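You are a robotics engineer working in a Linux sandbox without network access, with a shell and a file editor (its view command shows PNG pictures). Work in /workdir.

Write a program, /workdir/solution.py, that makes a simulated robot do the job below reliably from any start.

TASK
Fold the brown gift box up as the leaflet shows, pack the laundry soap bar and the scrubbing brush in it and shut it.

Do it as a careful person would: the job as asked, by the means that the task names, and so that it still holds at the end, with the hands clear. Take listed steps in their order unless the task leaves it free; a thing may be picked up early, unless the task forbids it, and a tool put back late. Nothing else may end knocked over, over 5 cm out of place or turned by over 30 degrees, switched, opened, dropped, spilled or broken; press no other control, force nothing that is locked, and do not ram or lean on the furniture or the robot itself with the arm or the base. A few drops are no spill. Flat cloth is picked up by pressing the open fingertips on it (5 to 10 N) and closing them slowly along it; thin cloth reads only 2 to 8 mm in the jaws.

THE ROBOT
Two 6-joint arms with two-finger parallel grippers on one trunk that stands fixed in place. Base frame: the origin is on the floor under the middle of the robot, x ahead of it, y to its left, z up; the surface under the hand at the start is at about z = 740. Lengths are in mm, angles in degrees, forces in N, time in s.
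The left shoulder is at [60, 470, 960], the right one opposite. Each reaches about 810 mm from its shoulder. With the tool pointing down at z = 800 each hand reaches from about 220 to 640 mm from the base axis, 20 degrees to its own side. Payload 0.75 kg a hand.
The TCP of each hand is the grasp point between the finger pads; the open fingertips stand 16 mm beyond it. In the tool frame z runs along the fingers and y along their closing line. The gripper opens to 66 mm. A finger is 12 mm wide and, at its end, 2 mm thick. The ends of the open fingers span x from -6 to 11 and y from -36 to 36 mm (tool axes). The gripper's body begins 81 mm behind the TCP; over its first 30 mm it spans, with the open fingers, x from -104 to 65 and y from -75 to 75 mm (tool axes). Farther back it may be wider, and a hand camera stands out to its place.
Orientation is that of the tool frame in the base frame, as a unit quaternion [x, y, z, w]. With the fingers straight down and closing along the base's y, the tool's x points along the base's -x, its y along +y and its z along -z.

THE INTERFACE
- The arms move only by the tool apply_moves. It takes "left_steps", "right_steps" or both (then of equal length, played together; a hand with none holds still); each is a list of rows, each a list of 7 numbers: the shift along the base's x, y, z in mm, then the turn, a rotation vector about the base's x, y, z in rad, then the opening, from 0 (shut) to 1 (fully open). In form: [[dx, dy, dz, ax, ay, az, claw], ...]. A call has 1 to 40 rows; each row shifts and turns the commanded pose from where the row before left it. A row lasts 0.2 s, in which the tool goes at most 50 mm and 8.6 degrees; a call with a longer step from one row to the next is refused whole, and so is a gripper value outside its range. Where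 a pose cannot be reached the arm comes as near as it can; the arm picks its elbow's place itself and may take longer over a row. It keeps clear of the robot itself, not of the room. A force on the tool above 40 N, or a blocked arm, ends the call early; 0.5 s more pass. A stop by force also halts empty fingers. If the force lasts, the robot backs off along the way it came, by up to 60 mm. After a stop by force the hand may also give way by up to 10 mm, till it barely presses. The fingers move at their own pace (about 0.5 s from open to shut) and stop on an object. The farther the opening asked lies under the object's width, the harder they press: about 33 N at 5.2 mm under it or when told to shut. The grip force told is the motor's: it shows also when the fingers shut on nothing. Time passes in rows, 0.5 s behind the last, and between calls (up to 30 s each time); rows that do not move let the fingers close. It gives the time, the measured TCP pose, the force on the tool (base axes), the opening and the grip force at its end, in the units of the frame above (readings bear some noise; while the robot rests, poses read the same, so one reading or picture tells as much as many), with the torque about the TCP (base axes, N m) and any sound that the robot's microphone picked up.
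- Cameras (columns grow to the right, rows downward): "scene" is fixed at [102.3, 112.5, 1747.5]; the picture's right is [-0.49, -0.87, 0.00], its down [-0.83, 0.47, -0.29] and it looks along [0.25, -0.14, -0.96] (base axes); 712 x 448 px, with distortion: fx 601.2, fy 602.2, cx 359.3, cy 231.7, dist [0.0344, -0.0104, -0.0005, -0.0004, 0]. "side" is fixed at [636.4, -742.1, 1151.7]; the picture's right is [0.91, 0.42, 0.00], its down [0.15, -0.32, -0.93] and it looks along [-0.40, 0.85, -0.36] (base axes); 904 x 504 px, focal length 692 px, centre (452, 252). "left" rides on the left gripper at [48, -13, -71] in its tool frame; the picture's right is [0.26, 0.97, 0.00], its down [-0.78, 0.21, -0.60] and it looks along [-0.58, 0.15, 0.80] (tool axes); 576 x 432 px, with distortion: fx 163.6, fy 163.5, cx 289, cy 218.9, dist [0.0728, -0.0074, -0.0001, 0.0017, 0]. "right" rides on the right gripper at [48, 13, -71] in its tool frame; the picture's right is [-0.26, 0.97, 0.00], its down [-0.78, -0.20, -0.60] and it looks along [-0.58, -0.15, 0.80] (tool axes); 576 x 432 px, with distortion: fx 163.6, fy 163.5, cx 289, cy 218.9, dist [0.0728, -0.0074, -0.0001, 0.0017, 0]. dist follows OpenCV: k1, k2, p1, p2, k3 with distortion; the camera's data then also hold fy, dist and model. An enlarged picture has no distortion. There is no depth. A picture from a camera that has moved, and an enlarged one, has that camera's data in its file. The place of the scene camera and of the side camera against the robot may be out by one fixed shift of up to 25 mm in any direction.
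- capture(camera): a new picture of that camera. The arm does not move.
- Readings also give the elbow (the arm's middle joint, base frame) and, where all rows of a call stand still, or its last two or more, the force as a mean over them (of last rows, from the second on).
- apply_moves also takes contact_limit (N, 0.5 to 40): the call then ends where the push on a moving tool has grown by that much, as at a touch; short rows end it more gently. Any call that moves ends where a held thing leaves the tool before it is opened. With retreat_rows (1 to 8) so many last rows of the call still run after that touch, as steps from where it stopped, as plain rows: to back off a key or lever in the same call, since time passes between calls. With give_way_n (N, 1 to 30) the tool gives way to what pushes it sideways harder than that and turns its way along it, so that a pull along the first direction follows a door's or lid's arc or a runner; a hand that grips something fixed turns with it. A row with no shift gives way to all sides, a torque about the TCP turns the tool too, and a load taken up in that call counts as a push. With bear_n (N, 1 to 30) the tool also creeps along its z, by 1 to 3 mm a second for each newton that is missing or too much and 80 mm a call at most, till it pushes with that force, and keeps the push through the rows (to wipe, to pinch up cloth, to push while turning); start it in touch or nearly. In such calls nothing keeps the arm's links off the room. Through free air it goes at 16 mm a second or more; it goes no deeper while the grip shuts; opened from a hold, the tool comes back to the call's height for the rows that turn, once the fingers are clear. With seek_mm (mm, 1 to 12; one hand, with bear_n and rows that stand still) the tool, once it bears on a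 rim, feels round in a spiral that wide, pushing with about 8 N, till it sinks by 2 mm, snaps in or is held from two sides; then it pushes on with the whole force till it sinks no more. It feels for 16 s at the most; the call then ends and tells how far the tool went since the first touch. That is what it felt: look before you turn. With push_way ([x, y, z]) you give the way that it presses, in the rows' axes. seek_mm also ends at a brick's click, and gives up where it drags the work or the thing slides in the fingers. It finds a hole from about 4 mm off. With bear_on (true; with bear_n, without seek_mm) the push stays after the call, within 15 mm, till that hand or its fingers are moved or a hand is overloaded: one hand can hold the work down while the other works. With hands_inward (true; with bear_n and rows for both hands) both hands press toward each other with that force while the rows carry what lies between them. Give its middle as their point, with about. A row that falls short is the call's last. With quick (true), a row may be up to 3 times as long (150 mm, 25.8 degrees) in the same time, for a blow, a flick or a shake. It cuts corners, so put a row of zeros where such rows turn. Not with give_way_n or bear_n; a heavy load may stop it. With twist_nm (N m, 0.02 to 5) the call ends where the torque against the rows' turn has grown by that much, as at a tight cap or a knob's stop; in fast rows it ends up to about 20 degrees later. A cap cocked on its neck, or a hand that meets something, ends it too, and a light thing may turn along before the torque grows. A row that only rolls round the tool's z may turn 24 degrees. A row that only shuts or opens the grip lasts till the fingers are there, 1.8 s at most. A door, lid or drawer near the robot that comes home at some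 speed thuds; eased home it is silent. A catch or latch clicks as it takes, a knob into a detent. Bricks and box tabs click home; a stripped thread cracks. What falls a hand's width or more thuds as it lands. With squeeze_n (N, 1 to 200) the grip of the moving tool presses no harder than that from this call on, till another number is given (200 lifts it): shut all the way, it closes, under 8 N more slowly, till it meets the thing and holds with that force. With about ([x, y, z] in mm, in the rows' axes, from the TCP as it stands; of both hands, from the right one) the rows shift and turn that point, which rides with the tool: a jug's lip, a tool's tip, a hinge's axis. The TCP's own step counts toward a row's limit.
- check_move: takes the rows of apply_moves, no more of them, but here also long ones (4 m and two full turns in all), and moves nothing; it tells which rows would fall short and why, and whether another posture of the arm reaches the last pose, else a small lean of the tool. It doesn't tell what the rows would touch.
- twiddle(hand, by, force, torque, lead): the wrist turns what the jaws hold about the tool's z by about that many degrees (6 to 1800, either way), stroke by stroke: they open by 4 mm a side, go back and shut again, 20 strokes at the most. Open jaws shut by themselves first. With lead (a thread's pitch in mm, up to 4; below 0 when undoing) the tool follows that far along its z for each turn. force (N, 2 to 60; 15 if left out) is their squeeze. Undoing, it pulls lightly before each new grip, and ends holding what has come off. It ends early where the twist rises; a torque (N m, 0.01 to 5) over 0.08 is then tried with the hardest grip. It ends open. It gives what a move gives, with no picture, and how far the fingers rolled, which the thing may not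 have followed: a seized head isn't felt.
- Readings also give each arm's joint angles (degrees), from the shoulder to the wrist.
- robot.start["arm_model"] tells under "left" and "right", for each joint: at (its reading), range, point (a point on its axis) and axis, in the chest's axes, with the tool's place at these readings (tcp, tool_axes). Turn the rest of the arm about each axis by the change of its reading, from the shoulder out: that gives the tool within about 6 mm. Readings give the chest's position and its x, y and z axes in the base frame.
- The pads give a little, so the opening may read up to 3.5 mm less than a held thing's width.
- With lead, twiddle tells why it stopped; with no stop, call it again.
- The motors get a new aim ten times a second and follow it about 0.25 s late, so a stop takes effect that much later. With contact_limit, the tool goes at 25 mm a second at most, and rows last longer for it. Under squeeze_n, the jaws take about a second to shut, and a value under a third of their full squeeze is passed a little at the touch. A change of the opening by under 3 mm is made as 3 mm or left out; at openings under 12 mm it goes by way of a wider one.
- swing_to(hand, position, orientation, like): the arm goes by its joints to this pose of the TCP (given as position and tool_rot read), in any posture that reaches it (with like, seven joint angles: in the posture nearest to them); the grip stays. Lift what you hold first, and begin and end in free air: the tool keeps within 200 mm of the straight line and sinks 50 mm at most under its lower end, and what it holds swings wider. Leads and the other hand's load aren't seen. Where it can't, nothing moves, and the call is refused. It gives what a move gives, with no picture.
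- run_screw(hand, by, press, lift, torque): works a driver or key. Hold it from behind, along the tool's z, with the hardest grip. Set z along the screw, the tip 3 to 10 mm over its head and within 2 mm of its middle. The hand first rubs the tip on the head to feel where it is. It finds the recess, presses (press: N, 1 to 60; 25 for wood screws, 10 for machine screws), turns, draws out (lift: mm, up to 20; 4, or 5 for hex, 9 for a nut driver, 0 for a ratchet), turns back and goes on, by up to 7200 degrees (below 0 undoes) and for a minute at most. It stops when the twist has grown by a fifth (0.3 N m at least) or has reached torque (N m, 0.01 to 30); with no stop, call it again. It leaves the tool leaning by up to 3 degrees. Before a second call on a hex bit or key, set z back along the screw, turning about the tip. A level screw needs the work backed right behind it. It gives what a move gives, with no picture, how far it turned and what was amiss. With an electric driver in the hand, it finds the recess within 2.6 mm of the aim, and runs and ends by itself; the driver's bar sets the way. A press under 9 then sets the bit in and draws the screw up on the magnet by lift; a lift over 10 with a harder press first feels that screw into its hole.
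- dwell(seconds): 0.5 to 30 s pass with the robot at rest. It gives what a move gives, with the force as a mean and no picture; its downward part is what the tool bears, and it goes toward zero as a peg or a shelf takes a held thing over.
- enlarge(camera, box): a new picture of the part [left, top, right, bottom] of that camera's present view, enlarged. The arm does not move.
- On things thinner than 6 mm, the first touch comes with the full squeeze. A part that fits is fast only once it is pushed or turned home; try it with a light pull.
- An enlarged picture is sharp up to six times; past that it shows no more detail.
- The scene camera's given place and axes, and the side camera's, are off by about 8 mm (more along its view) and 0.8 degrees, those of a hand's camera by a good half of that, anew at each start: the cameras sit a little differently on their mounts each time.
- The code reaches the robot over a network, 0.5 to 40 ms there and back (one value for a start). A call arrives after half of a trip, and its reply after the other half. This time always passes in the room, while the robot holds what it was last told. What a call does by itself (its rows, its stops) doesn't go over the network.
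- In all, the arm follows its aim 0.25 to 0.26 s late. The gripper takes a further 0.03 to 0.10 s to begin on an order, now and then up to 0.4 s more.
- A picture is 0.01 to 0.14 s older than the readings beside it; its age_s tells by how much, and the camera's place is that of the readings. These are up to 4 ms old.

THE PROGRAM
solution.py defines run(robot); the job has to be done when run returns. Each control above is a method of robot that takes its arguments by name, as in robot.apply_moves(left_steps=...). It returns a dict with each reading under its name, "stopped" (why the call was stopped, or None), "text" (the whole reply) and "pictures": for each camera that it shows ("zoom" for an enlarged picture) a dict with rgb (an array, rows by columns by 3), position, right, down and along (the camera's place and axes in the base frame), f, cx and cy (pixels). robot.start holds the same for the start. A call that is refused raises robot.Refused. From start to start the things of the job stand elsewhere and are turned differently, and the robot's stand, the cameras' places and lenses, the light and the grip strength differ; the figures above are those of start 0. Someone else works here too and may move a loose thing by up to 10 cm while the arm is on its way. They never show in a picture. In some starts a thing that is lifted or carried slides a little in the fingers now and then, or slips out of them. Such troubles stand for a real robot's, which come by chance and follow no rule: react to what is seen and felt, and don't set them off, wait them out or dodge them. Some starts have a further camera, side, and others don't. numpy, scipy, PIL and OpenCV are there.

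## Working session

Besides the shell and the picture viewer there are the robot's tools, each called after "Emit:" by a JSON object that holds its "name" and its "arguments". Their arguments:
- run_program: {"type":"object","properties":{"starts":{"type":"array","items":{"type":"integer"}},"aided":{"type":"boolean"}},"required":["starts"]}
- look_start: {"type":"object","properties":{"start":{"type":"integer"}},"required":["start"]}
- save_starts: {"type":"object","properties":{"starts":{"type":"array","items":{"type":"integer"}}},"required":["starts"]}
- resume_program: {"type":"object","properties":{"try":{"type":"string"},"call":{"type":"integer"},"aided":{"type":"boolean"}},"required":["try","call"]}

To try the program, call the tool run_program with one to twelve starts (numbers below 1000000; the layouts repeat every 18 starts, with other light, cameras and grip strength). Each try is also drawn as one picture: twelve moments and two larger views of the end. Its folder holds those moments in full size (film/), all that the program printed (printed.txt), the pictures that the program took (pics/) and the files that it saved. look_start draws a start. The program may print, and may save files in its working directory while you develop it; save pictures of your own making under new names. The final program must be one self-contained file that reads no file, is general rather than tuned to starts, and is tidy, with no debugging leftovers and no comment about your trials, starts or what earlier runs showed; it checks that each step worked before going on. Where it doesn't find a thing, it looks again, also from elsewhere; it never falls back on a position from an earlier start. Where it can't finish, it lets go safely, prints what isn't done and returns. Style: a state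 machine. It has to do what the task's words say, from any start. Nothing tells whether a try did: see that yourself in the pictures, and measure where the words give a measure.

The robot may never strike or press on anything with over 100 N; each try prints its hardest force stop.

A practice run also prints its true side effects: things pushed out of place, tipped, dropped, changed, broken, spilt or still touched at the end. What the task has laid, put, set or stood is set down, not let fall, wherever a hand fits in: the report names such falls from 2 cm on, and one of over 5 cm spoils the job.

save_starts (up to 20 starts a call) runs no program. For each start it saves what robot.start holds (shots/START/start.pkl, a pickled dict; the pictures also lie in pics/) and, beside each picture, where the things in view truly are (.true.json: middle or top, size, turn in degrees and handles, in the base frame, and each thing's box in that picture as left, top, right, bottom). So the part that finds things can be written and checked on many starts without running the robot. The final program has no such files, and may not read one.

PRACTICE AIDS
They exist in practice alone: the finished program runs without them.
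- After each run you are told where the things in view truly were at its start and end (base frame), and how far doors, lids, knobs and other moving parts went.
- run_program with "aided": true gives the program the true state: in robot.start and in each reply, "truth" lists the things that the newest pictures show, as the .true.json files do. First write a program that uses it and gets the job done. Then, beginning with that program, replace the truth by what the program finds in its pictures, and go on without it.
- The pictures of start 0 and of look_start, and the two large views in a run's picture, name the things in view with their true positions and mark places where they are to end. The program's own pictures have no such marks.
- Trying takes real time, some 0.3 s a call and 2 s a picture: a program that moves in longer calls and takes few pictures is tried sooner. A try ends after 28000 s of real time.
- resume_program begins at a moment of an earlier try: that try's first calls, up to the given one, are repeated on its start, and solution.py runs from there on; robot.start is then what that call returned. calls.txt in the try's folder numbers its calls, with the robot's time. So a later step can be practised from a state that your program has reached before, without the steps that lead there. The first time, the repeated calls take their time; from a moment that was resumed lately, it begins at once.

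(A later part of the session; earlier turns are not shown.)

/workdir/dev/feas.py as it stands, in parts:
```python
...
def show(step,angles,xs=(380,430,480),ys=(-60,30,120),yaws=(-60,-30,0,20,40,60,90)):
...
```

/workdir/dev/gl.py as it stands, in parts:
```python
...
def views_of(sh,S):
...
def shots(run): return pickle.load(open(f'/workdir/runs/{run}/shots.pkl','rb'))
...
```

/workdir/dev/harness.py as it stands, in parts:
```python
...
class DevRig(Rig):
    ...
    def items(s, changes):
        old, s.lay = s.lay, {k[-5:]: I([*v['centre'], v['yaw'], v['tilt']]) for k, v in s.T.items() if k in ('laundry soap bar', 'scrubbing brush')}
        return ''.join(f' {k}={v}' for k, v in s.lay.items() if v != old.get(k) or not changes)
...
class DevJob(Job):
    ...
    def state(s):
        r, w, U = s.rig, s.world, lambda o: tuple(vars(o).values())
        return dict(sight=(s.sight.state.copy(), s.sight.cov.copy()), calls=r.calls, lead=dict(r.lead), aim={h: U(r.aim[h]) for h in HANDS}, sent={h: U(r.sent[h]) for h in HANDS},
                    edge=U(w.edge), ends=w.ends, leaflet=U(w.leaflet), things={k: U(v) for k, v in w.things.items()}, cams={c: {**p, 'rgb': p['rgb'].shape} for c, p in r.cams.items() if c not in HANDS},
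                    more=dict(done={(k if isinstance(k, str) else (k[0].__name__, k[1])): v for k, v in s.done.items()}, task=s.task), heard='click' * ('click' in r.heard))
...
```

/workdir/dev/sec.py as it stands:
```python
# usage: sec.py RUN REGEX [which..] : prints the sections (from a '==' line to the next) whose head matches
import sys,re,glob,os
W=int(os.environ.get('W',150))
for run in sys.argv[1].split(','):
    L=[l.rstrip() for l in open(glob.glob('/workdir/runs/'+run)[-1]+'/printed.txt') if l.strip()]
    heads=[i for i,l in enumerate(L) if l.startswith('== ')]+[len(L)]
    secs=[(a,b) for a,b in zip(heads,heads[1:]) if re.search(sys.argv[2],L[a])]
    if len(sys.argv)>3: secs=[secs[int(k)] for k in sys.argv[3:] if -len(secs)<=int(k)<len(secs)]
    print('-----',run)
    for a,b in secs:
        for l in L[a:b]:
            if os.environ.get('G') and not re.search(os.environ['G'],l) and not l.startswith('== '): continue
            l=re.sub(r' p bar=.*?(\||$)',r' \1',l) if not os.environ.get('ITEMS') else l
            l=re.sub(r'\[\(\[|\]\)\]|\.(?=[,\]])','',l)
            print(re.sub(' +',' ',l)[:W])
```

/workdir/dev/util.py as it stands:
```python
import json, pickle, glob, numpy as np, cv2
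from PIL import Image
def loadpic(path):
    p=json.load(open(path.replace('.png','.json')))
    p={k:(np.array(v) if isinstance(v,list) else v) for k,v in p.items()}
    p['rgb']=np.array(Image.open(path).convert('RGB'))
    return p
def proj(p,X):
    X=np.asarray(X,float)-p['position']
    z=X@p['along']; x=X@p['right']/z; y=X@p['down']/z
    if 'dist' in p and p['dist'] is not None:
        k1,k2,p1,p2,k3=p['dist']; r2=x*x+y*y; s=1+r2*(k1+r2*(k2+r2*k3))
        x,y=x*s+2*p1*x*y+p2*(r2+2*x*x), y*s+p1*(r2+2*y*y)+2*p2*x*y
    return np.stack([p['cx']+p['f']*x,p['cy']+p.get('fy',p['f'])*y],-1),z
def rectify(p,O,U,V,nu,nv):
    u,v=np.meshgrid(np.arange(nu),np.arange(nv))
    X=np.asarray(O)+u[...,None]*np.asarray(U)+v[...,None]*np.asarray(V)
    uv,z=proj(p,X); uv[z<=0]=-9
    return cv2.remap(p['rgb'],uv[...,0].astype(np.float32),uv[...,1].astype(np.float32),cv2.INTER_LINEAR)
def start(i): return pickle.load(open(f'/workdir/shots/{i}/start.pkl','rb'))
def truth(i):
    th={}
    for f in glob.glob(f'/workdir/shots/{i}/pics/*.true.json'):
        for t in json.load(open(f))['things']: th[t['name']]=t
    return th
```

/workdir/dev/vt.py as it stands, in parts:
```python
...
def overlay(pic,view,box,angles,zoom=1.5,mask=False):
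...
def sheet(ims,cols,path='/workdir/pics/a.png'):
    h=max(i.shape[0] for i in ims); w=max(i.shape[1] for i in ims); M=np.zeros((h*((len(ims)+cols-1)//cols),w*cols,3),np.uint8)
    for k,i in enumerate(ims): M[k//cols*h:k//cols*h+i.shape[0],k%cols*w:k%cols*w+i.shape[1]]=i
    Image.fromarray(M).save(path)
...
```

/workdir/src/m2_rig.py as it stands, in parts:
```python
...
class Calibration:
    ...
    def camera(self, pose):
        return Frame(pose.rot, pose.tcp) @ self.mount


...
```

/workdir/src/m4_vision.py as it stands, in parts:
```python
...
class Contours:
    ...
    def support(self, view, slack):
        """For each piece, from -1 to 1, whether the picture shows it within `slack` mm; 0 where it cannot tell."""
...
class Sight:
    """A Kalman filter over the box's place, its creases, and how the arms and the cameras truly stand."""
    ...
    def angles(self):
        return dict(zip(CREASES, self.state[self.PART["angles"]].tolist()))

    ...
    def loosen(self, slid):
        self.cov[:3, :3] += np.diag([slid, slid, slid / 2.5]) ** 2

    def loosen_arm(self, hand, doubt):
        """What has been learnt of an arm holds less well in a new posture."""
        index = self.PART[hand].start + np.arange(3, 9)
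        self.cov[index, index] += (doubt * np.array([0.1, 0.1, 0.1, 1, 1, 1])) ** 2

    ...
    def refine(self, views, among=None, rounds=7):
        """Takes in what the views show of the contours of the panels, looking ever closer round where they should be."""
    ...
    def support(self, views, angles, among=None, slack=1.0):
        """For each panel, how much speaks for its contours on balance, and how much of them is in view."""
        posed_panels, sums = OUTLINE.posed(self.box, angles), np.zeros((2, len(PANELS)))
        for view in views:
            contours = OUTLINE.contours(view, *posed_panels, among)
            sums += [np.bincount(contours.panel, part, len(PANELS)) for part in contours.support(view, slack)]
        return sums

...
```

View /workdir/pics/a.png

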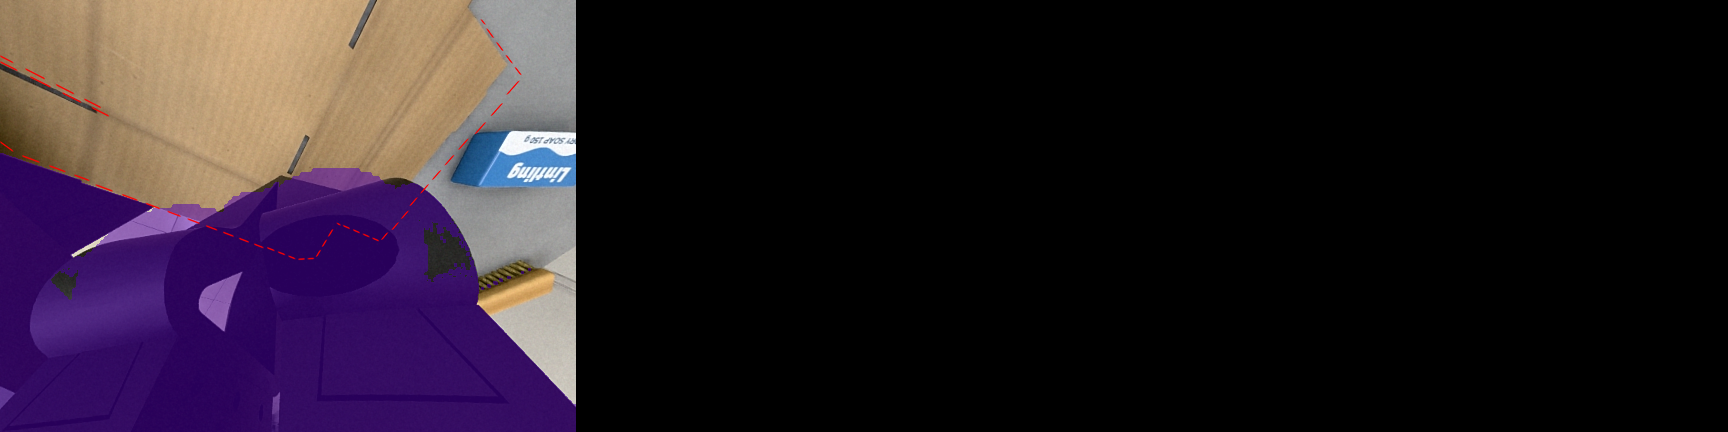

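```bash
cd /workdir; cat src/m4_vision.py
```

```text
# ---------------------------------------------------------------- seeing the box

class View:
    """One picture. Cardboard stands out by its `tone`, the log of red over blue, whatever the light."""

    def __init__(self, source, picture, reading=None):
        self.source, self.reading = source, reading
        axes = np.stack([picture[key] for key in ("right", "down", "along")], 1)
        self.camera = self.given = Frame(Rotation.from_matrix(axes).as_matrix(), np.array(picture["position"], float))
        self.focal = np.array([picture["f"], picture.get("fy", picture["f"])])
        self.centre = np.array([picture["cx"], picture["cy"]])
        self.lens = np.array(picture.get("dist", np.zeros(5)), float)
        log = np.log(cv2.GaussianBlur(np.float32(picture["rgb"]), (0, 0), 0.7) + 8)
        lit = log.max(-1) > np.percentile(log[..., 0], 85) - 1.5
        self.maps = np.dstack([log[..., 0] - log[..., 2], log.mean(-1), cv2.erode(np.float32(lit), np.ones((3, 3)))])

    def gain(self, square):
        return 1 + square * (self.lens[0] + square * (self.lens[1] + square * self.lens[4]))

    def project(self, points):
        """The pixels of points in the base frame; far outside the picture for what the lens cannot show."""
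        local = (points - self.camera.origin) @ self.camera.rot
        x, y = (local[..., i] / np.maximum(local[..., 2], 1e-3) for i in (0, 1))
        square = np.minimum(x * x + y * y, 5.0)
        gain, (p1, p2) = self.gain(square), self.lens[2:4]
        bent = np.stack([x * gain + 2 * p1 * x * y + p2 * (square + 2 * x * x),
                         y * gain + 2 * p2 * x * y + p1 * (square + 2 * y * y)], -1)
        return np.where(square[..., None] < 5, self.centre + self.focal * bent, -9999.0)

    def sample(self, pixels):
        """Tone, lightness and whether they can be trusted, at an array of pixels."""
        flat = np.float32(pixels).reshape(-1, 2)
        padded = np.pad(flat, ((0, -len(flat) % 512 or 512), (0, 0))).reshape(-1, 512, 2)
        found = cv2.remap(self.maps, padded, None, cv2.INTER_LINEAR, borderMode=cv2.BORDER_CONSTANT)
        return found.reshape(-1, 3)[:len(flat)].reshape(*pixels.shape[:-1], 3)

    def mask(self, balls, radii, blocks):
        """Leaves out of the picture these spheres and these cuboids, each given as a frame and two corners."""
        height, width = self.maps.shape[:2]
        bent = (np.dstack(np.meshgrid(np.arange(1.5, width, 4), np.arange(1.5, height, 4))) - self.centre) / self.focal
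        straight = bent
        for _ in range(6):
            straight = bent / self.gain(np.minimum((straight * straight).sum(-1, keepdims=True), 5))
        rays = unit(np.dstack([straight, np.ones(straight.shape[:2])])) @ self.camera.rot.T
        balls = balls - self.camera.origin
        reach = np.linalg.norm(balls, axis=1)
        apart = reach > radii + 8
        hidden = (rays @ balls[apart].T > np.sqrt(reach[apart] ** 2 - radii[apart] ** 2)).any(-1)
        for frame, low, high in blocks:
            eye, way = frame.inverse()(self.camera.origin), rays @ frame.rot + 1e-9
            near, far = np.sort([(low - eye) / way, (high - eye) / way], 0)
            hidden |= np.maximum(near.max(-1), 0) < far.min(-1)
        self.maps[..., 2] *= cv2.resize(np.float32(~hidden), (width, height))


class Outline:
    """The panels as convex slabs, and their outlines cut into short straight pieces, on the flat blank."""
    PIECE = 17.0

    def __init__(self):
        self.names = list(PANELS)
        self.planes = np.tile([0.0, 0.0, 1.0, BOARD], (len(PANELS), 10, 1))
        self.planes[:, -1] = 0, 0, -1, 0
        pieces = []
        for number, panel in enumerate(PANELS.values()):
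            corners = np.pad(panel.outline, ((0, 0), (0, 1)))
            for edge, (a, b) in enumerate(zip(corners, np.roll(corners, 1, 0))):
                out = unit(np.cross(b - a, Z))
                out *= np.sign(out @ (a - corners.mean(0)))
                self.planes[number, edge] = *out, out @ a
                count = int(np.ceil(np.linalg.norm(b - a) / self.PIECE))
                pieces += [(number, a + (b - a) * (i + 0.5) / count, (b - a) / count, out) for i in range(count)]
        self.panel, self.middle, self.span, self.out = map(np.array, zip(*pieces))
        tabs = (self.middle[:, 1] < -195) & (abs(abs(self.middle[:, 0]) - 52) < 16)
        self.middle[tabs] -= Y * 2.4
        self.carries = np.array([[crease in lineage(name) for crease in CREASES] for name in PANELS])

    def posed(self, box, angles):
        """The rotations and origins of all panels in the base frame."""
        frames = panel_frames(angles)
        return (box.rot @ np.array([frames[name].rot for name in self.names]),
                box(np.array([frames[name].origin for name in self.names])))

    def first_hit(self, rots, origins, eye, points):
        """How far beyond each point the ray from the eye first meets a panel, and which one."""
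        normals = self.planes[..., :3] @ np.swapaxes(rots, 1, 2)
        gaps = self.planes[..., 3] - (normals * (eye - origins)[:, None]).sum(-1)
        rates = (unit(points - eye) @ normals.reshape(-1, 3).T).reshape(-1, *gaps.shape) + 1e-12
        enter = np.where(rates < 0, gaps / rates, 0).max(-1)
        leave = np.where(rates > 0, gaps / rates, np.inf).min(-1)
        hits = np.where(enter < leave, enter, np.inf)
        return hits.min(-1) - np.linalg.norm(points - eye, axis=-1), hits.argmin(-1)

    def contours(self, view, rots, origins, among=None):
        """The pieces of outline that the camera sees against the table or against cardboard well behind them."""
        chosen = np.arange(len(self.panel)) if among is None else np.flatnonzero(among[self.panel])
        panel, eye = self.panel[chosen], view.camera.origin
        middle, span, out = ((rots[panel] @ part[chosen, :, None])[..., 0] for part in (self.middle, self.span, self.out))
        up, middle = rots[panel, :, 2], middle + origins[panel]
        sight = eye - middle - up * BOARD / 2
        above, before = (sight * up).sum(-1, keepdims=True), (sight * out).sum(-1, keepdims=True)
        on_top = (above > 0) != (before > 0)
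        middle = middle + up * BOARD * on_top
        across = unit(out * abs(above) + up * abs(before) * (2 * on_top - 1))
        stride = view.project(middle + across) - view.project(middle)
        seen = np.flatnonzero(view.sample(view.project(middle + across))[:, 1] > 0)
        behind, backing = self.first_hit(rots, origins, eye, middle[seen] + across[seen] * 2.5)
        inside, _ = self.first_hit(rots, origins, eye, middle[seen] - across[seen] * 0.7)
        flush = (abs(((middle[seen] - origins[backing]) * rots[backing, :, 2]).sum(-1)) < 7) & (behind < np.inf)
        kept = (behind > 7) & (inside > -9) & ~flush
        seen = seen[kept]
        return Contours(panel[seen], middle[seen], span[seen], across[seen], stride[seen], np.isinf(behind[kept]))


@dataclass
class Contours:
    """Pieces of the box's contours in one view. `across` points away from the cardboard; `stride` is a mm of it in pixels."""
    panel: np.ndarray
    middle: np.ndarray
    span: np.ndarray
    across: np.ndarray
    stride: np.ndarray
    bare: np.ndarray

    @property
    def scale(self):
        return np.linalg.norm(self.stride, axis=-1)

    def evidence(self, view, reach):
        """How much it looks like such a contour, from 0 to 1, at each pixel up to `reach` from where it should be."""
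        points = view.project(self.middle[:, None] + self.span[:, None] * np.linspace(-0.4, 0.4, 5)[:, None])
        steps = np.arange(-reach - 2, reach + 3)[:, None] * unit(self.stride)[:, None, None]
        found = view.sample(points[:, :, None] + steps)
        profile, trusted = found.mean(1), found[..., 2].mean(1) > 0.7
        drop = (profile[:, :-4] + profile[:, 1:-3] - profile[:, 3:-1] - profile[:, 4:]) / 2
        strength = np.where(self.bare[:, None], np.maximum(drop[..., 0], 0) / 0.15, abs(drop[..., 1]) / 0.2)
        return strength ** 2 / (1 + strength ** 2), trusted[:, :-4] & trusted[:, 4:], strength

    def offsets(self, view, spread):
        """How far out each piece is seen, in mm, and how sure that is. `spread` is the doubt beforehand, in pixels."""
        reach = int(min(40, 2.5 * spread.max(initial=0) + 2))
        likeness, trusted, strength = self.evidence(view, reach)
        peaks = (strength[:, 1:-1] >= strength[:, :-2]) & (strength[:, 1:-1] > strength[:, 2:]) & trusted[:, 1:-1]
        steps = np.arange(1 - reach, reach)
        scores = np.where(peaks, likeness[:, 1:-1] ** 2 * np.exp(-0.5 * (steps / spread[:, None]) ** 2), 0)
        best, rows = scores.argmax(1), np.arange(len(scores))
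        low, top, high = (strength[rows, best + i] for i in range(3))
        shift = steps[best] + 0.5 * (high - low) / np.maximum(2 * top - low - high, 1e-6)
        return shift / self.scale, scores.max(1) / (scores.sum(1) + 0.06)

    def support(self, view, slack):
        """For each piece, from -1 to 1, whether the picture shows it within `slack` mm; 0 where it cannot tell."""
        likeness, trusted, _ = self.evidence(view, 4)
        near = np.exp(-0.5 * (np.arange(-4, 5) / (1.0 + slack * self.scale[:, None])) ** 4)
        length = np.linalg.norm(view.project(self.middle + self.span) - view.project(self.middle), axis=-1)
        weight = trusted[:, 4] * np.minimum(length / 12, 1) * np.where(self.bare, 1, 0.7)
        return weight * np.clip(3 * ((likeness * trusted * near).max(1) - 0.42), -1, 1), weight


OUTLINE = Outline()


class Ground:
    """A view laid onto the table top: how much warmer and how much lighter than the table each cell looks."""
    CELL = 4.0
    CORNER = np.array([40.0, -660.0])
    SHAPE = (220, 330)

    def __init__(self, view):
        self.eye = view.camera.origin
        self.cells = self.CORNER + self.CELL * np.moveaxis(np.indices(self.SHAPE), 0, -1)
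        tone, light, trust = np.moveaxis(view.sample(view.project(np.dstack([self.cells, np.full(self.SHAPE, TABLE_Z)]))), -1, 0)
        self.known = (trust > 0.9) & (np.linalg.norm(self.cells - self.eye[:2], axis=-1) < 4 * (self.eye[2] - TABLE_Z))
        middle = self.known & (abs(self.cells - (450, 0)) < (230, 450)).all(-1)
        self.known &= middle.sum() > 500
        grey = np.percentile(tone[middle], 18) if self.known.any() else 0.0
        self.warmth = tone - grey
        self.lightness = light - (np.median(light[middle & (abs(self.warmth) < 0.08)]) if self.known.any() else 0.0)

    def rising(self, values, low, high):
        """-1 up to `low`, 1 from `high` on, 0 where the cell was not seen."""
        return np.float32(np.interp(values, (low, high), (-1, 1)) * self.known)

    def cover(self, solids, shape, corner):
        """Which cells of a map with that corner are hidden by convex solids, given by their corners."""
        covered = np.zeros(shape, np.uint8)
        for corners in solids:
            scale = (self.eye[2] - TABLE_Z) / np.maximum(self.eye[2] - corners[:, 2:], 100)
            shadow = (self.eye[:2] + (corners[:, :2] - self.eye[:2]) * scale - corner) / self.CELL
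            cv2.fillConvexPoly(covered, cv2.convexHull(np.int32(shadow[:, ::-1] * 8)), 1, cv2.LINE_8, 3)
        return covered

    def leave_out(self, solids, margin=8):
        grown = np.ones((2 * int(margin / self.CELL) + 1,) * 2)
        self.known &= cv2.dilate(self.cover(solids, self.SHAPE, self.CORNER), grown) == 0

    def match(self, likeness, place, solids, rim):
        """How well solids that stand at `place` would fit at each cell instead."""
        extent = abs(np.vstack(solids) - (*place[:2], TABLE_Z)).max(0)
        half = int(min(130, (extent[:2].max() + extent[2] + 2.5 * rim) / self.CELL))
        shape = self.cover(solids, (2 * half + 1, 2 * half + 1), place[:2] - half * self.CELL)
        template = shape - cv2.GaussianBlur(np.float32(shape), (0, 0), rim / self.CELL)
        return cv2.matchTemplate(np.pad(likeness, half), template, cv2.TM_CCORR) / (abs(template).sum() + 1e-6)


def best_place(grounds, likenesses, solids, near, reach, yaws, rim):
    """The place on the table, within reach of `near`, where solids fit best, and how well they fit there."""
    allowed = np.linalg.norm(grounds[0].cells - near[:2], axis=-1) < reach
    best = (-np.inf, None)
    for yaw in yaws:
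        frame = on_table([*near[:2], yaw])
        fit = sum(ground.match(likeness, near, [frame(corners) for corners in solids], rim)
                  for ground, likeness in zip(grounds, likenesses))
        cell = np.unravel_index(np.where(allowed, fit, -np.inf).argmax(), fit.shape)
        if fit[cell] > best[0]:
            best = (fit[cell], np.array([*grounds[0].cells[cell], yaw]))
    return best


def slabs(angles):
    """The corners of each panel, in the box frame."""
    return [frame(np.pad(PANELS[name].outline, ((0, 0), (0, 1)), constant_values=BOARD))
            for name, frame in panel_frames(angles).items()]


def block(name):
    """The corners of a loose thing, from the middle of its foot."""
    return np.array(list(itertools.product((-0.5, 0.5), (-0.5, 0.5), (0, 1)))) * SIZES[name]


def find_table(grounds):
    """The table's edge next to the robot, beyond which there is most grey and least floor, and its two ends."""
    grey = np.clip(sum(ground.rising(-ground.warmth, -0.17, -0.07) for ground in grounds), -1, 1) - 0.03
    cells = grounds[0].cells
    near, marks, best = np.linalg.norm(cells, axis=-1) < 610, np.arange(-1200, 1201, 4), (-np.inf, None)
    for yaw in np.arange(-60, 61, 1.5):
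        way = turn(Z, yaw)[:2, 0]
        gains = np.cumsum(np.histogram(cells[near] @ way, marks, weights=grey[near])[0][::-1])[::-1]
        if gains.max() > best[0]:
            best = (gains.max(), on_table([*(way * marks[gains.argmax()]), yaw]))
    local = (cells - best[1].origin[:2]) @ best[1].rot[:2, :2]
    sums = np.cumsum(np.histogram(local[..., 1], marks, weights=grey * (abs(local[..., 0] - 90) < 78))[0])
    return best[1], (marks[sums.argmin() + 1], marks[sums.argmax() + 1])


def find_leaflet(grounds, edge, near):
    """The foot of the leaflet, a light board that leans back, and how well it fits."""
    likenesses = [ground.rising(cv2.morphologyEx(ground.lightness, cv2.MORPH_CLOSE, np.ones((7, 7))), 0.12, 0.32)
                  for ground in grounds]
    place = np.array([*(near[:2] + edge.rot[:2, 0] * 300), edge.flat()[2]])
    for reach, turns in ((260, range(-30, 31, 6)), (50, range(-6, 7, 2))):
        fit, place = best_place(grounds, likenesses, [LEAFLET], place, reach, place[2] + np.array(turns), 25)
    return fit, on_table(place)


def find_thing(name, grounds, near, reach):
    """Where the blue and white soap bar or the wooden brush lies, and how well it fits."""
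    if name == "brush":
        likenesses = [ground.rising(np.maximum(ground.warmth, -ground.lightness - 0.4), 0.25, 0.5) for ground in grounds]
    else:
        likenesses = [ground.rising(np.minimum(np.maximum(-ground.warmth, ground.lightness - abs(ground.warmth)),
                                               cv2.dilate(-ground.warmth * ground.known, np.ones((11, 11)))), 0.15, 0.4)
                      for ground in grounds]
    seen_only = [np.where(ground.known, likeness, np.float32(-1)) for ground, likeness in zip(grounds, likenesses)]
    fit, place = best_place(grounds, seen_only, [block(name)], near, reach, range(0, 180, 12), 9)
    place = best_place(grounds, likenesses, [block(name)], place, 30, place[2] + np.arange(-12, 13, 3), 9)[1]
    return fit, on_table(place)


def twist(before, after):
    """The small motion from one frame to another, as the shift of the base's origin and the turn."""
    spin = to_rotvec(after.rot @ before.rot.T)
    return np.append(after.origin - before.origin - np.cross(spin, before.origin), spin)


FINGER_OUTLINE = np.array([(15.6, 17.5, -20), (8.75, 0.3, 16.4), (-1.25, 0, 15.6), (-17.7, 4.5, -30)])


class Sight:
    """A Kalman filter over the box's place, its creases, and how the arms and the cameras truly stand."""
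    PART = {"box": slice(0, 3), "angles": slice(3, 17), "left": slice(17, 35), "right": slice(35, 53), "scene": slice(53, 59)}
    DRIFT = np.concatenate([[0.3, 0.3, 0.1], np.full(14, 0.5), Calibration.DRIFT, Calibration.DRIFT, [0.3] * 3, [0.01] * 3])

    def __init__(self):
        self.state = np.zeros(len(self.DRIFT))
        self.cov = np.diag(np.concatenate([self.DRIFT[:17], Calibration.SPREAD, Calibration.SPREAD, [14] * 3, [0.6] * 3]) ** 2)

    @property
    def box(self):
        return on_table(self.state[:3])

    @property
    def angles(self):
        return dict(zip(CREASES, self.state[self.PART["angles"]].tolist()))

    def calibration(self, hand):
        return Calibration(hand, self.state[self.PART[hand]])

    def assume(self, index, values, spreads):
        """Forgets what was known of a part of the state, and takes these values for it."""
        index = np.atleast_1d(np.arange(len(self.state))[index])
        self.state[index], self.cov[index], self.cov[:, index] = values, 0, 0
        self.cov[index, index] = np.square(spreads)

    def loosen(self, slid):
        self.cov[:3, :3] += np.diag([slid, slid, slid / 2.5]) ** 2

    def loosen_arm(self, hand, doubt):
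        """What has been learnt of an arm holds less well in a new posture."""
        index = self.PART[hand].start + np.arange(3, 9)
        self.cov[index, index] += (doubt * np.array([0.1, 0.1, 0.1, 1, 1, 1])) ** 2

    def assume_angle(self, name, angle, spread):
        self.assume(3 + CREASES.index(name), angle, spread)

    def camera(self, view, change=0.0):
        values = self.state[self.PART[view.source]] + change
        if view.source not in HANDS:
            return nudged(view.given, values)
        calibration = Calibration(view.source, values)
        return calibration.camera(calibration.true_pose(view.reading))

    def camera_twists(self, view):
        steps = np.eye(len(self.state[self.PART[view.source]])) * 0.05
        return np.array([twist(self.camera(view), self.camera(view, step)) for step in steps]).T / 0.05

    def box_twists(self, rots, origins):
        """How a unit of each of the box's coordinates, and a degree of each crease, move what they carry."""
        points, axes = (np.array(part)[..., None] for part in zip(*map(crease_axis, CREASES)))
        points = np.vstack([self.box.origin, (rots[1:] @ points)[..., 0] + origins[1:]])
        axes = np.radians(np.vstack([Z, (rots[1:] @ axes)[..., 0]]))
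        return np.vstack([np.eye(6)[:2], np.hstack([np.cross(points, axes), axes])]).T

    def refine(self, views, among=None, rounds=7):
        """Takes in what the views show of the contours of the panels, looking ever closer round where they should be."""
        start, prior = self.state.copy(), self.cov + np.diag(self.DRIFT ** 2)
        firmness, cov = np.linalg.inv(prior), 0.0
        twists = [self.camera_twists(view) for view in views]
        for width in 0.55 ** np.arange(rounds):
            posed_panels, found = OUTLINE.posed(self.box, self.angles), []
            box_twists = self.box_twists(*posed_panels)
            for view, camera_twists in zip(views, twists):
                view.camera = self.camera(view)
                contours = OUTLINE.contours(view, *posed_panels, among)
                wrenches = np.hstack([contours.across, np.cross(contours.middle, contours.across)])
                rows = np.zeros((len(wrenches), len(start)))
                rows[:, :17] = wrenches @ box_twists
                rows[:, 3:17] *= OUTLINE.carries[contours.panel]
                rows[:, self.PART[view.source]] = -wrenches @ camera_twists
                doubt = np.sqrt((rows @ (prior * width ** 2 + cov) * rows).sum(1))
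                offsets, sure = contours.offsets(view, doubt * contours.scale + 1.2)
                noise = (0.6 / contours.scale) ** 2 + np.where(contours.bare, 0.6, 1.5) ** 2 + (doubt / 4) ** 2
                found.append((rows, offsets, sure, noise))
            rows, offsets, sure, noise = map(np.concatenate, zip(*found))
            weights = sure / noise
            for _ in range(5):
                cov = np.linalg.inv(firmness + rows.T @ (rows * weights[:, None]))
                change = cov @ (rows.T @ (weights * offsets) - firmness @ (self.state - start))
                weights = sure / (noise + (offsets - rows @ change) ** 2)
            self.state = self.state + change
        self.cov = cov
        for view in views:
            view.camera = self.camera(view)

    def support(self, views, angles, among=None, slack=1.0):
        """For each panel, how much speaks for its contours on balance, and how much of them is in view."""
        posed_panels, sums = OUTLINE.posed(self.box, angles), np.zeros((2, len(PANELS)))
        for view in views:
            contours = OUTLINE.contours(view, *posed_panels, among)
            sums += [np.bincount(contours.panel, part, len(PANELS)) for part in contours.support(view, slack)]
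        return sums

    def see_fingers(self, view):
        """Finds how a hand's camera sits on its mount from the dark outlines of the open fingers."""
        corners = np.array([(FINGER_OUTLINE + Y * view.reading.width / 2) * (1, finger, 1) for finger in (1, -1)])
        points = corners[:, :-1, None] + np.diff(corners, axis=1)[:, :, None] * np.linspace(0.2, 0.8, 6)[:, None]
        values, firmness = np.zeros(6), np.diag(Calibration.SPREAD[Calibration.MOUNT] ** -2)

        def pixels(mount):
            view.camera = Calibration(view.source, np.append(np.zeros(12), mount)).mount
            return view.project(points)

        for reach in (22, 9, 7, 5, 5):
            at = pixels(values)
            out = unit(at[:, :, -1] - at[:, :, 0])[:, :, None, ::-1] * (1, -1)
            out = out * np.sign(((at - at[:, ::2].mean((1, 2))[:, None, None]) * out).sum(-1).mean(-1))[..., None, None]
            steps = np.arange(-reach, reach, 0.5)
            light = view.sample(at[..., None, :] + steps[:, None] * out[..., None, :])[..., 1]
            rise = light[..., 4:] - light[..., :-4]
            near = abs(steps - steps[rise.argmax(-1) + 2][..., None] - 0.5) < 3
            slope = np.maximum(np.gradient(np.exp(light), axis=-1), 0) * near + 1e-9
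            offsets, sure = (slope @ steps / slope.sum(-1)).ravel(), rise.max(-1) > 0.5
            sure[:, 1] &= reach < 8
            rows = np.array([((pixels(values + step) - at) * out).sum(-1).ravel() for step in np.eye(6) * 0.1]).T / 0.1
            change = np.zeros(6)
            for misfit in (20, reach / 3, reach / 6, reach / 6):
                weights = 2 * sure.ravel() / (1 + ((offsets - rows @ change) / misfit) ** 2)
                cov = np.linalg.inv(firmness + rows.T @ (rows * weights[:, None]))
                change = cov @ (rows.T @ (weights * offsets) - firmness @ values)
            values = values + change
        mount = slice(self.PART[view.source].stop - 6, self.PART[view.source].stop)
        self.assume(mount, values, 0)
        self.cov[mount, mount] = 1.5 * cov
        view.camera = self.camera(view)

    def search_box(self, views, near, reach, turn_by):
        """Looks for the box all over a part of the table."""
        grounds = [Ground(view) for view in views]
        likenesses = [ground.rising(ground.warmth, 0.2, 0.45) for ground in grounds]
        yaws = near[2] + np.arange(-turn_by, turn_by + 1, 5)
        self.assume(self.PART["box"], best_place(grounds, likenesses, slabs(self.angles), near, reach, yaws, 14)[1], (8, 8, 2.5))

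    def agreement(self, views, among=None):
        """From -1 to 1, how well the views show the box as it is taken to be."""
        support, weight = self.support(views, self.angles, among).sum(1)
        return support / (weight + 4)

    def try_refine(self, views, among=None):
        """Refines, but goes back to what was known before if the views do not agree with the outcome."""
        before = self.state.copy(), self.cov.copy()
        self.refine(views, among)
        if self.agreement(views, among) > 0.35:
            return True
        self.state, self.cov = before
        for view in views:
            view.camera = self.camera(view)
        return False

    def scan(self, views, among, names, choices, margin):
        """Takes that one of these settings of some creases which the views show best, by a margin over the present one."""
        angles = self.angles
        choices = np.vstack([[angles[name] for name in names], choices])
        scores = np.array([self.support(views, {**angles, **dict(zip(names, choice))}, among, 1.5)[0].sum() for choice in choices])
        best = np.argmax(scores - margin * np.minimum(abs(choices - choices[0]).sum(1) / 15, 1))
        if best:
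            for name, angle in zip(names, choices[best]):
                self.assume_angle(name, angle, 3.0)

    def track(self, views, doubtful):
        """Finds the box in new views, and the angles of the creases named and of any others that do not fit."""
        def carried(creases):
            return OUTLINE.carries[:, np.isin(CREASES, list(creases))].any(1)

        place = self.state[:3].copy()
        self.loosen(5.0)
        for reach, turn_by in ((40, 15), (170, 45), (500, 180), (None, None)):
            if self.try_refine(views, ~carried(doubtful)):
                break
            if reach is None:
                self.assume(self.PART["box"], place, (5, 5, 2.5))
                raise Trouble("the box is not to be seen")
            self.search_box(views, place, reach, turn_by)
        for name in CREASES:
            among = carried([name]) & ~carried(other for other in doubtful if name in lineage(other)[1:])
            support, weight = self.support(views, self.angles, among, 1.5).sum(1)
            if name == "wall top" or not (name in doubtful or support < 0.2 * weight - 1):
                continue
            names, choices = [name], np.arange(-48 if name in EARS else 0, 121, 3)[:, None]
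            if name == "inner wall":
                names, choices = ROLL[1:], [(part * bend, bend - part * bend) for bend in range(0, 181, 5) for part in (0.1, 0.3, 0.5)]
            self.scan(views, among, names, choices, 1.5 if name in doubtful else 5.0)
        if not self.try_refine(views):
            raise Trouble("the box does not look as it should")
```

```bash
cd /workdir; cat dev/vt.py; python3 dev/sec.py 069_start2 'Fold|Nick|Carry|Drag' 2>/dev/null | cut -c1-170 | tail -50
```

```text
# offline helpers for vision work
import sys,glob,pickle,json,time; sys.path.insert(0,'/workdir/dev')
from util import loadpic,start,truth
from PIL import Image
exec(''.join(open(f).read() for f in sorted(glob.glob('/workdir/src/m*.py'))))
np.set_printoptions(precision=1,suppress=True,linewidth=200)
def overlay(pic,view,box,angles,zoom=1.5,mask=False):
    im=cv2.resize(pic['rgb'],None,fx=zoom,fy=zoom,interpolation=cv2.INTER_CUBIC).copy()
    if mask:
        m=cv2.resize(view.maps[...,2],None,fx=zoom,fy=zoom)<0.5; im[m]=im[m]//2+np.uint8([40,0,90])
    c=OUTLINE.contours(view,*OUTLINE.posed(box,angles))
    a,b=(view.project(c.middle+s*c.span) for s in (-.3,.3))
    for p,q,bare in zip(a,b,c.bare):
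        if min(p.min(),q.min())>-999: cv2.line(im,tuple(np.int32(((p+.5)*zoom-.5)*16)),tuple(np.int32(((q+.5)*zoom-.5)*16)),(255,0,0) if bare else (0,0,255),1,cv2.LINE_AA,4)
    return im
def sheet(ims,cols,path='/workdir/pics/a.png'):
    h=max(i.shape[0] for i in ims); w=max(i.shape[1] for i in ims); M=np.zeros((h*((len(ims)+cols-1)//cols),w*cols,3),np.uint8)
    for k,i in enumerate(ims): M[k//cols*h:k//cols*h+i.shape[0],k%cols*w:k%cols*w+i.shape[1]]=i
    Image.fromarray(M).save(path)
def pose_of(r,h): return Pose(np.array(r[h+'_position']),Rotation.from_quat(r[h+'_tool_rot']).as_matrix(),float(np.clip(r[h+'_width'],0,66)))
def make_view(sight,c,p,r,things=()):
    v=View(c,p,pose_of(r,c) if c in HANDS else None); v.camera=sight.camera(v)
    T={h:sight.calibration(h).true_pose(pose_of(r,h)) for h in HANDS}
    v.mask(np.vstack([arm_balls(h,p.tcp,p.rot,p.width) for h,p in T.items()]),np.tile(ARM_RADII,2),[(Frame(np.eye(3),np.zeros(3)),*map(np.array,PLATFORM)),*things])
    return v
def run_pics(run):
    "(number, camera, picture, readings) of a run that was not resumed"
    d=glob.glob('/workdir/runs/'+run)[0]; log=pickle.load(open(d+'/log.pkl','rb')); out=[]
    rs=[r for _,r in log if 'left_position' in r]
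    for f in sorted(glob.glob(d+'/pics/*.png')):
        n,c=f.split('/')[-1][:-4].split('_'); p=loadpic(f)
        if c in HANDS:
            def dist(r): t=pose_of(r,c); return np.linalg.norm(t.tcp+t.rot@(48,13*MIRROR[c],-71)-p['position'])
            out.append((int(n),c,p,min(rs,key=dist)))
    return out
 level out 738.87 bal 0.98 tip 152,39,-1 F -0,-1,-27 A -621,-212,310 F -4,3,-3 t=123 #94 (442,230,59)
 level out 739.28 bal -1.00 tip 153,39,-1 F -1,-2,-32 A -621,-212,310 F -3,2,-2 t=124 #95 (442,230,59)
 pinched 61.3 tip 148,38,-0 F -3,-1,-30 A -621,-212,310 F -3,4,-1 t=130 #97 (442,229,59)
 bent 61.3 tip 148,38,6 F -3,-4,-31 A -621,-212,310 F -4,3,-3 t=131 #98 (442,229,59) rs=6.6
 bent 60.8 tip 146,38,14 F -2,-4,-29 A -621,-212,310 F -3,3,-2 t=133 #99 (442,229,59) rs=14
 bent 60.2 tip 143,38,22 F -3,-2,-22 A -621,-212,310 F -3,3,-2 t=134 #100 (442,229,59) rs=22
 bent 54.3 tip 141,38,26 F -6,1,-22 A -621,-212,310 F -3,3,-3 t=136 #101 (442,229,59) rs=28
 bent 54.0 tip 138,38,31 F -5,1,-22 A -621,-212,310 F -3,3,-3 t=137 #102 (442,229,59) rs=33
 done t=144 #109 (442,229,59) ls=7.9 rs=10 | err 10,-1,0
== Drag box left cost 0.0 z 0,0,-10 tip 0,0,3
 glance err 10,-1,0
 drag tip -9,-5,2 F -11,-6,-24 A -620,-211,311 F -3,3,-3 t=183 #117 (439,219,59)
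 drag tip -62,-1,2 F -3,-5,-3 A -620,-211,311 F -4,2,-2 t=184 #118 (420,189,56)
 drag tip -62,-1,2 F -5,-7,-24 A -620,-211,311 F -3,4,-2 t=185 #119 (419,189,56)
 drag tip -71,-5,2 F -8,-7,-18 A -620,-211,311 F -3,3,-2 t=186 #120 (418,178,56)
 drag tip -99,-6,2 F -7,-3,-14 A -620,-211,311 F -4,3,-2 t=188 #121 (406,155,55)
 drag tip -117,-7,2 F -10,-5,-18 A -620,-211,311 F -3,2,-3 t=189 #122 (398,139,54)
 drag tip -141,-7,2 F -7,-3,-14 A -620,-211,311 F -3,3,-2 t=190 #123 (386,119,52)
 drag tip -163,-4,2 F -9,-5,-17 A -620,-211,311 F -4,2,-2 t=191 #124 (372,102,51)
 drag tip -186,-2,2 F -7,-5,-13 A -620,-211,311 F -3,2,-2 t=192 #125 (360,83,49)
 done t=197 #130 (360,82,49) ls=8.5 rs=10 | err 7,-2,0
== Drag box left cost 0.0 z 0,0,-10 tip 0,0,3
 glance err 7,-2,0
 drag tip -8,-5,2 F -10,-8,-23 A -409,-284,312 F -0,-1,3 t=206 #137 (358,73,49)
 done t=211 #142 (357,73,49) ls=8.5 rs=10 | err 7,-2,0
== Drag box left cost 0.0 z 0,0,-10 tip 50,0,3
 glance err 7,-2,0
 drag tip 48,3,1 F -5,9,-18 A -398,-278,311 F -1,0,3 t=221 #150 (356,73,49)
 done t=227 #155 (354,73,49) ls=8.5 rs=10 | err 6,-2,0
== Fold right side left cost 0.3 z -4,-2,-9 tip 151,-49,11 anchor -70,-50,3 3,0,-10
 glance err 6,-2,0
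 TROUBLE the box is not where it was t=235 #158 (354,73,49)
 done t=246 #166 (354,73,49) ls=8.5 rs=10 | err 6,-2,0
== Fold right side left cost 0.3 z -4,-2,-9 tip 151,-49,11 anchor -70,-50,3 2,1,-10
 glance err 6,-2,0
 TROUBLE the box is not where it was t=253 #169 (354,73,49)
 done t=266 #177 (354,73,49) ls=8.5 rs=10 | err 6,-2,0
== Fold right side left cost 0.3 z -4,-2,-9 tip 151,-49,11 anchor -70,-50,3 2,1,-10
 glance err 6,-2,0
 TROUBLE the box is not where it was t=272 #179 (354,73,49)
 done t=283 #187 (354,73,49) ls=8.5 rs=10 | err 6,-2,0 llw+4
== Fold right side left cost 0.3 z -4,-2,-9 tip 151,-49,11 anchor -70,-50,3 3,0,-10
 glance err 6,-2,0 llw+4
 TROUBLE the box is not where it was t=290 #189 (354,73,49)
 done t=301 #197 (354,73,49) ls=8.5 rs=10 | err 6,-2,0 llw+4
== Fold right side left cost 0.3 z -4,-2,-9 tip 152,-49,11 anchor -70,-50,3 3,0,-10
 glance err 6,-2,0 llw+4
 TROUBLE the box is not where it was t=307 #199 (354,73,49)
Not done: raise the sides; turn the ears in; roll the front wall over the ears and lock its tabs; fold the lid's wings and flap; raise the back wall; 
END t=314 #203 (354,73,49) ls=8.5 rs=10 
```

```bash
cd /workdir/dev; sed -n 1,75p ../src/m2_rig.py; cat > g6.py <<'EOF'
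from gl import *
def go(run,k,doubts=(2.5,6.0),slid=1.0,show=None):
    sh=shots(run)[k]; S=Sight(); S.state,S.cov=[a.copy() for a in sh['before']]; V=views_of(sh,S); S.loosen(slid); h=V[0].source
    for d in doubts:
        S.loosen_arm(h,d); b=S.state.copy(),S.cov.copy(); S.refine(V); su,w=S.support(V,S.angles)
        print(run,k,h,d,'agree %.2f w %.0f'%(su.sum()/(w.sum()+4),w.sum()),'d',(S.state-b[0])[:3],(S.state-b[0])[S.PART[h]][:12], {n:round(v) for n,v in S.angles.items() if abs(v)>1})
        if show is not None: show.append(overlay({**sh['views'][0][1],'rgb':cv2.imdecode(sh['views'][0][1]['rgb'],1)},V[0],S.box,S.angles,1.0,True))
        S.state,S.cov=b; V[0].camera=S.camera(V[0])
if __name__=='__main__':
    ims=[]
    go('069_start2',21,show=ims); go('069_start5',41,show=ims); sheet(ims,2)
EOF
timeout 200 python3 g6.py
```

```text
# ---------------------------------------------------------------- moving the arms

@dataclass
class Pose:
    """A pose of the tool with its opening."""
    tcp: np.ndarray
    rot: np.ndarray
    width: float

    def seen_from(self, frame):
        return Pose(frame(self.tcp), frame.rot @ self.rot, self.width)

    def shifted(self, by):
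        return Pose(self.tcp + by, self.rot, self.width)

    def opened(self, width):
        return Pose(self.tcp, self.rot, width)

    def tip(self, finger=0):
        """The tip of the finger on the tool's +y (1) or -y (-1) side, or the point between the tips."""
        return self.tcp + self.rot @ (TIP + Y * finger * self.width / 2)


def posture(hand, pose):
    """The joint angles and the opening for a pose."""
    return np.append(arm_inverse(hand, pose.tcp, pose.rot)[0], pose.width)


def posed(hand, q):
    return Pose(*arm_forward(hand, q)[:2], q[6])


def tip_at(point, rot, width=0.0, finger=0):
    """The pose that puts a fingertip at a point."""
    return Pose(point - rot @ (TIP + Y * finger * width / 2), rot, width)


def swung(pose, finger, axis, degrees):
    """The pose turned about one of its fingertips."""
    return tip_at(pose.tip(finger), turn(axis, degrees) @ pose.rot, pose.width, finger)


def nudged(frame, by):
    """A frame shifted by the first three numbers and turned about its origin by the last three."""
    return Frame(from_rotvec(np.radians(by[3:])) @ frame.rot, frame.origin + by[:3])


class Calibration:
    """How an arm truly stands against its readings: offsets of its joints, of its foot and of its camera's mount."""
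    SPREAD = np.array([0.6, 0.5, 0.5, 2.0, 2.0, 3.0, 6.0, 3.0, 2.5, 0.25, 0.25, 0.1, 4.3, 3.0, 4.3, 0.4, 0.4, 0.4])
    DRIFT = np.array([0.02, 0.02, 0.02, 0.06, 0.06, 0.06, 0.4, 0.4, 0.4, 0.02, 0.02, 0, 0, 0, 0, 0, 0, 0])
    MOUNT = slice(12, 18)

    def __init__(self, hand, values=np.zeros(18)):
        s, shoulder = MIRROR[hand], Frame(np.eye(3), SHOULDER[hand])
        self.hand, self.offsets = hand, np.append(values[:6], 0)
        self.foot = nudged(shoulder, values[6:12]) @ shoulder.inverse()
        axes = tool_axes((-0.5767, -0.1527 * s, 0.8025), np.array([-0.7758, -0.2052 * s, -0.5966]))
        self.mount = nudged(Frame(axes, np.array([48.0, 13.0 * s, -71.0])), values[self.MOUNT])

    def true_pose(self, read):
        return posed(self.hand, posture(self.hand, read) + self.offsets).seen_from(self.foot)

    def read_posture(self, pose):
        return posture(self.hand, pose.seen_from(self.foot.inverse())) - self.offsets

    def camera(self, pose):
        return Frame(pose.rot, pose.tcp) @ self.mount


class Rig:
    """The robot's two arms.

069_start2 21 right 2.5 agree 0.16 w 17 d [-0.2 -0.2  0.1] [ 0.  -0.  -0.  -0.  -0.1  0.1  0.7  1.4 -0.7 -0.  -0.   0. ] {'front wall': -2, 'inner wall': 1, 'back wall': -2, 'lid': 1, 'left side': 6, 'left lid wing': 1, 'right side': 9, 'right back ear': -1}
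069_start2 21 right 6.0 agree 0.06 w 20 d [ 0.1 -0.1  0. ] [ 0.  -0.   0.   0.2 -0.2 -0.  -2.5  5.  -0.6  0.   0.   0. ] {'front wall': -2, 'inner wall': 1, 'back wall': -2, 'lid': 1, 'left side': 6, 'left lid wing': 1, 'right side': 9, 'right back ear': -1}
069_start5 41 left 2.5 agree 0.31 w 13 d [-0.2  0.2  0.1] [ 0.  -0.   0.   0.  -0.  -0.1  1.  -0.9  0.8  0.  -0.  -0. ] {'wall top': 3, 'inner wall': 3, 'left side': 90, 'left front ear': 92, 'left back ear': 94, 'left lid wing': 2, 'right side': 87, 'right front ear': 88, 'right back ear': 93}
069_start5 41 left 6.0 agree 0.31 w 13 d [0.  0.1 0.1] [ 0.  -0.  -0.   0.   0.  -0.2  0.1 -1.5  2.6  0.  -0.  -0. ] {'wall top': 3, 'inner wall': 3, 'left side': 90, 'left front ear': 92, 'left back ear': 94, 'left lid wing': 2, 'right side': 87, 'right front ear': 88, 'right back ear': 93}
```

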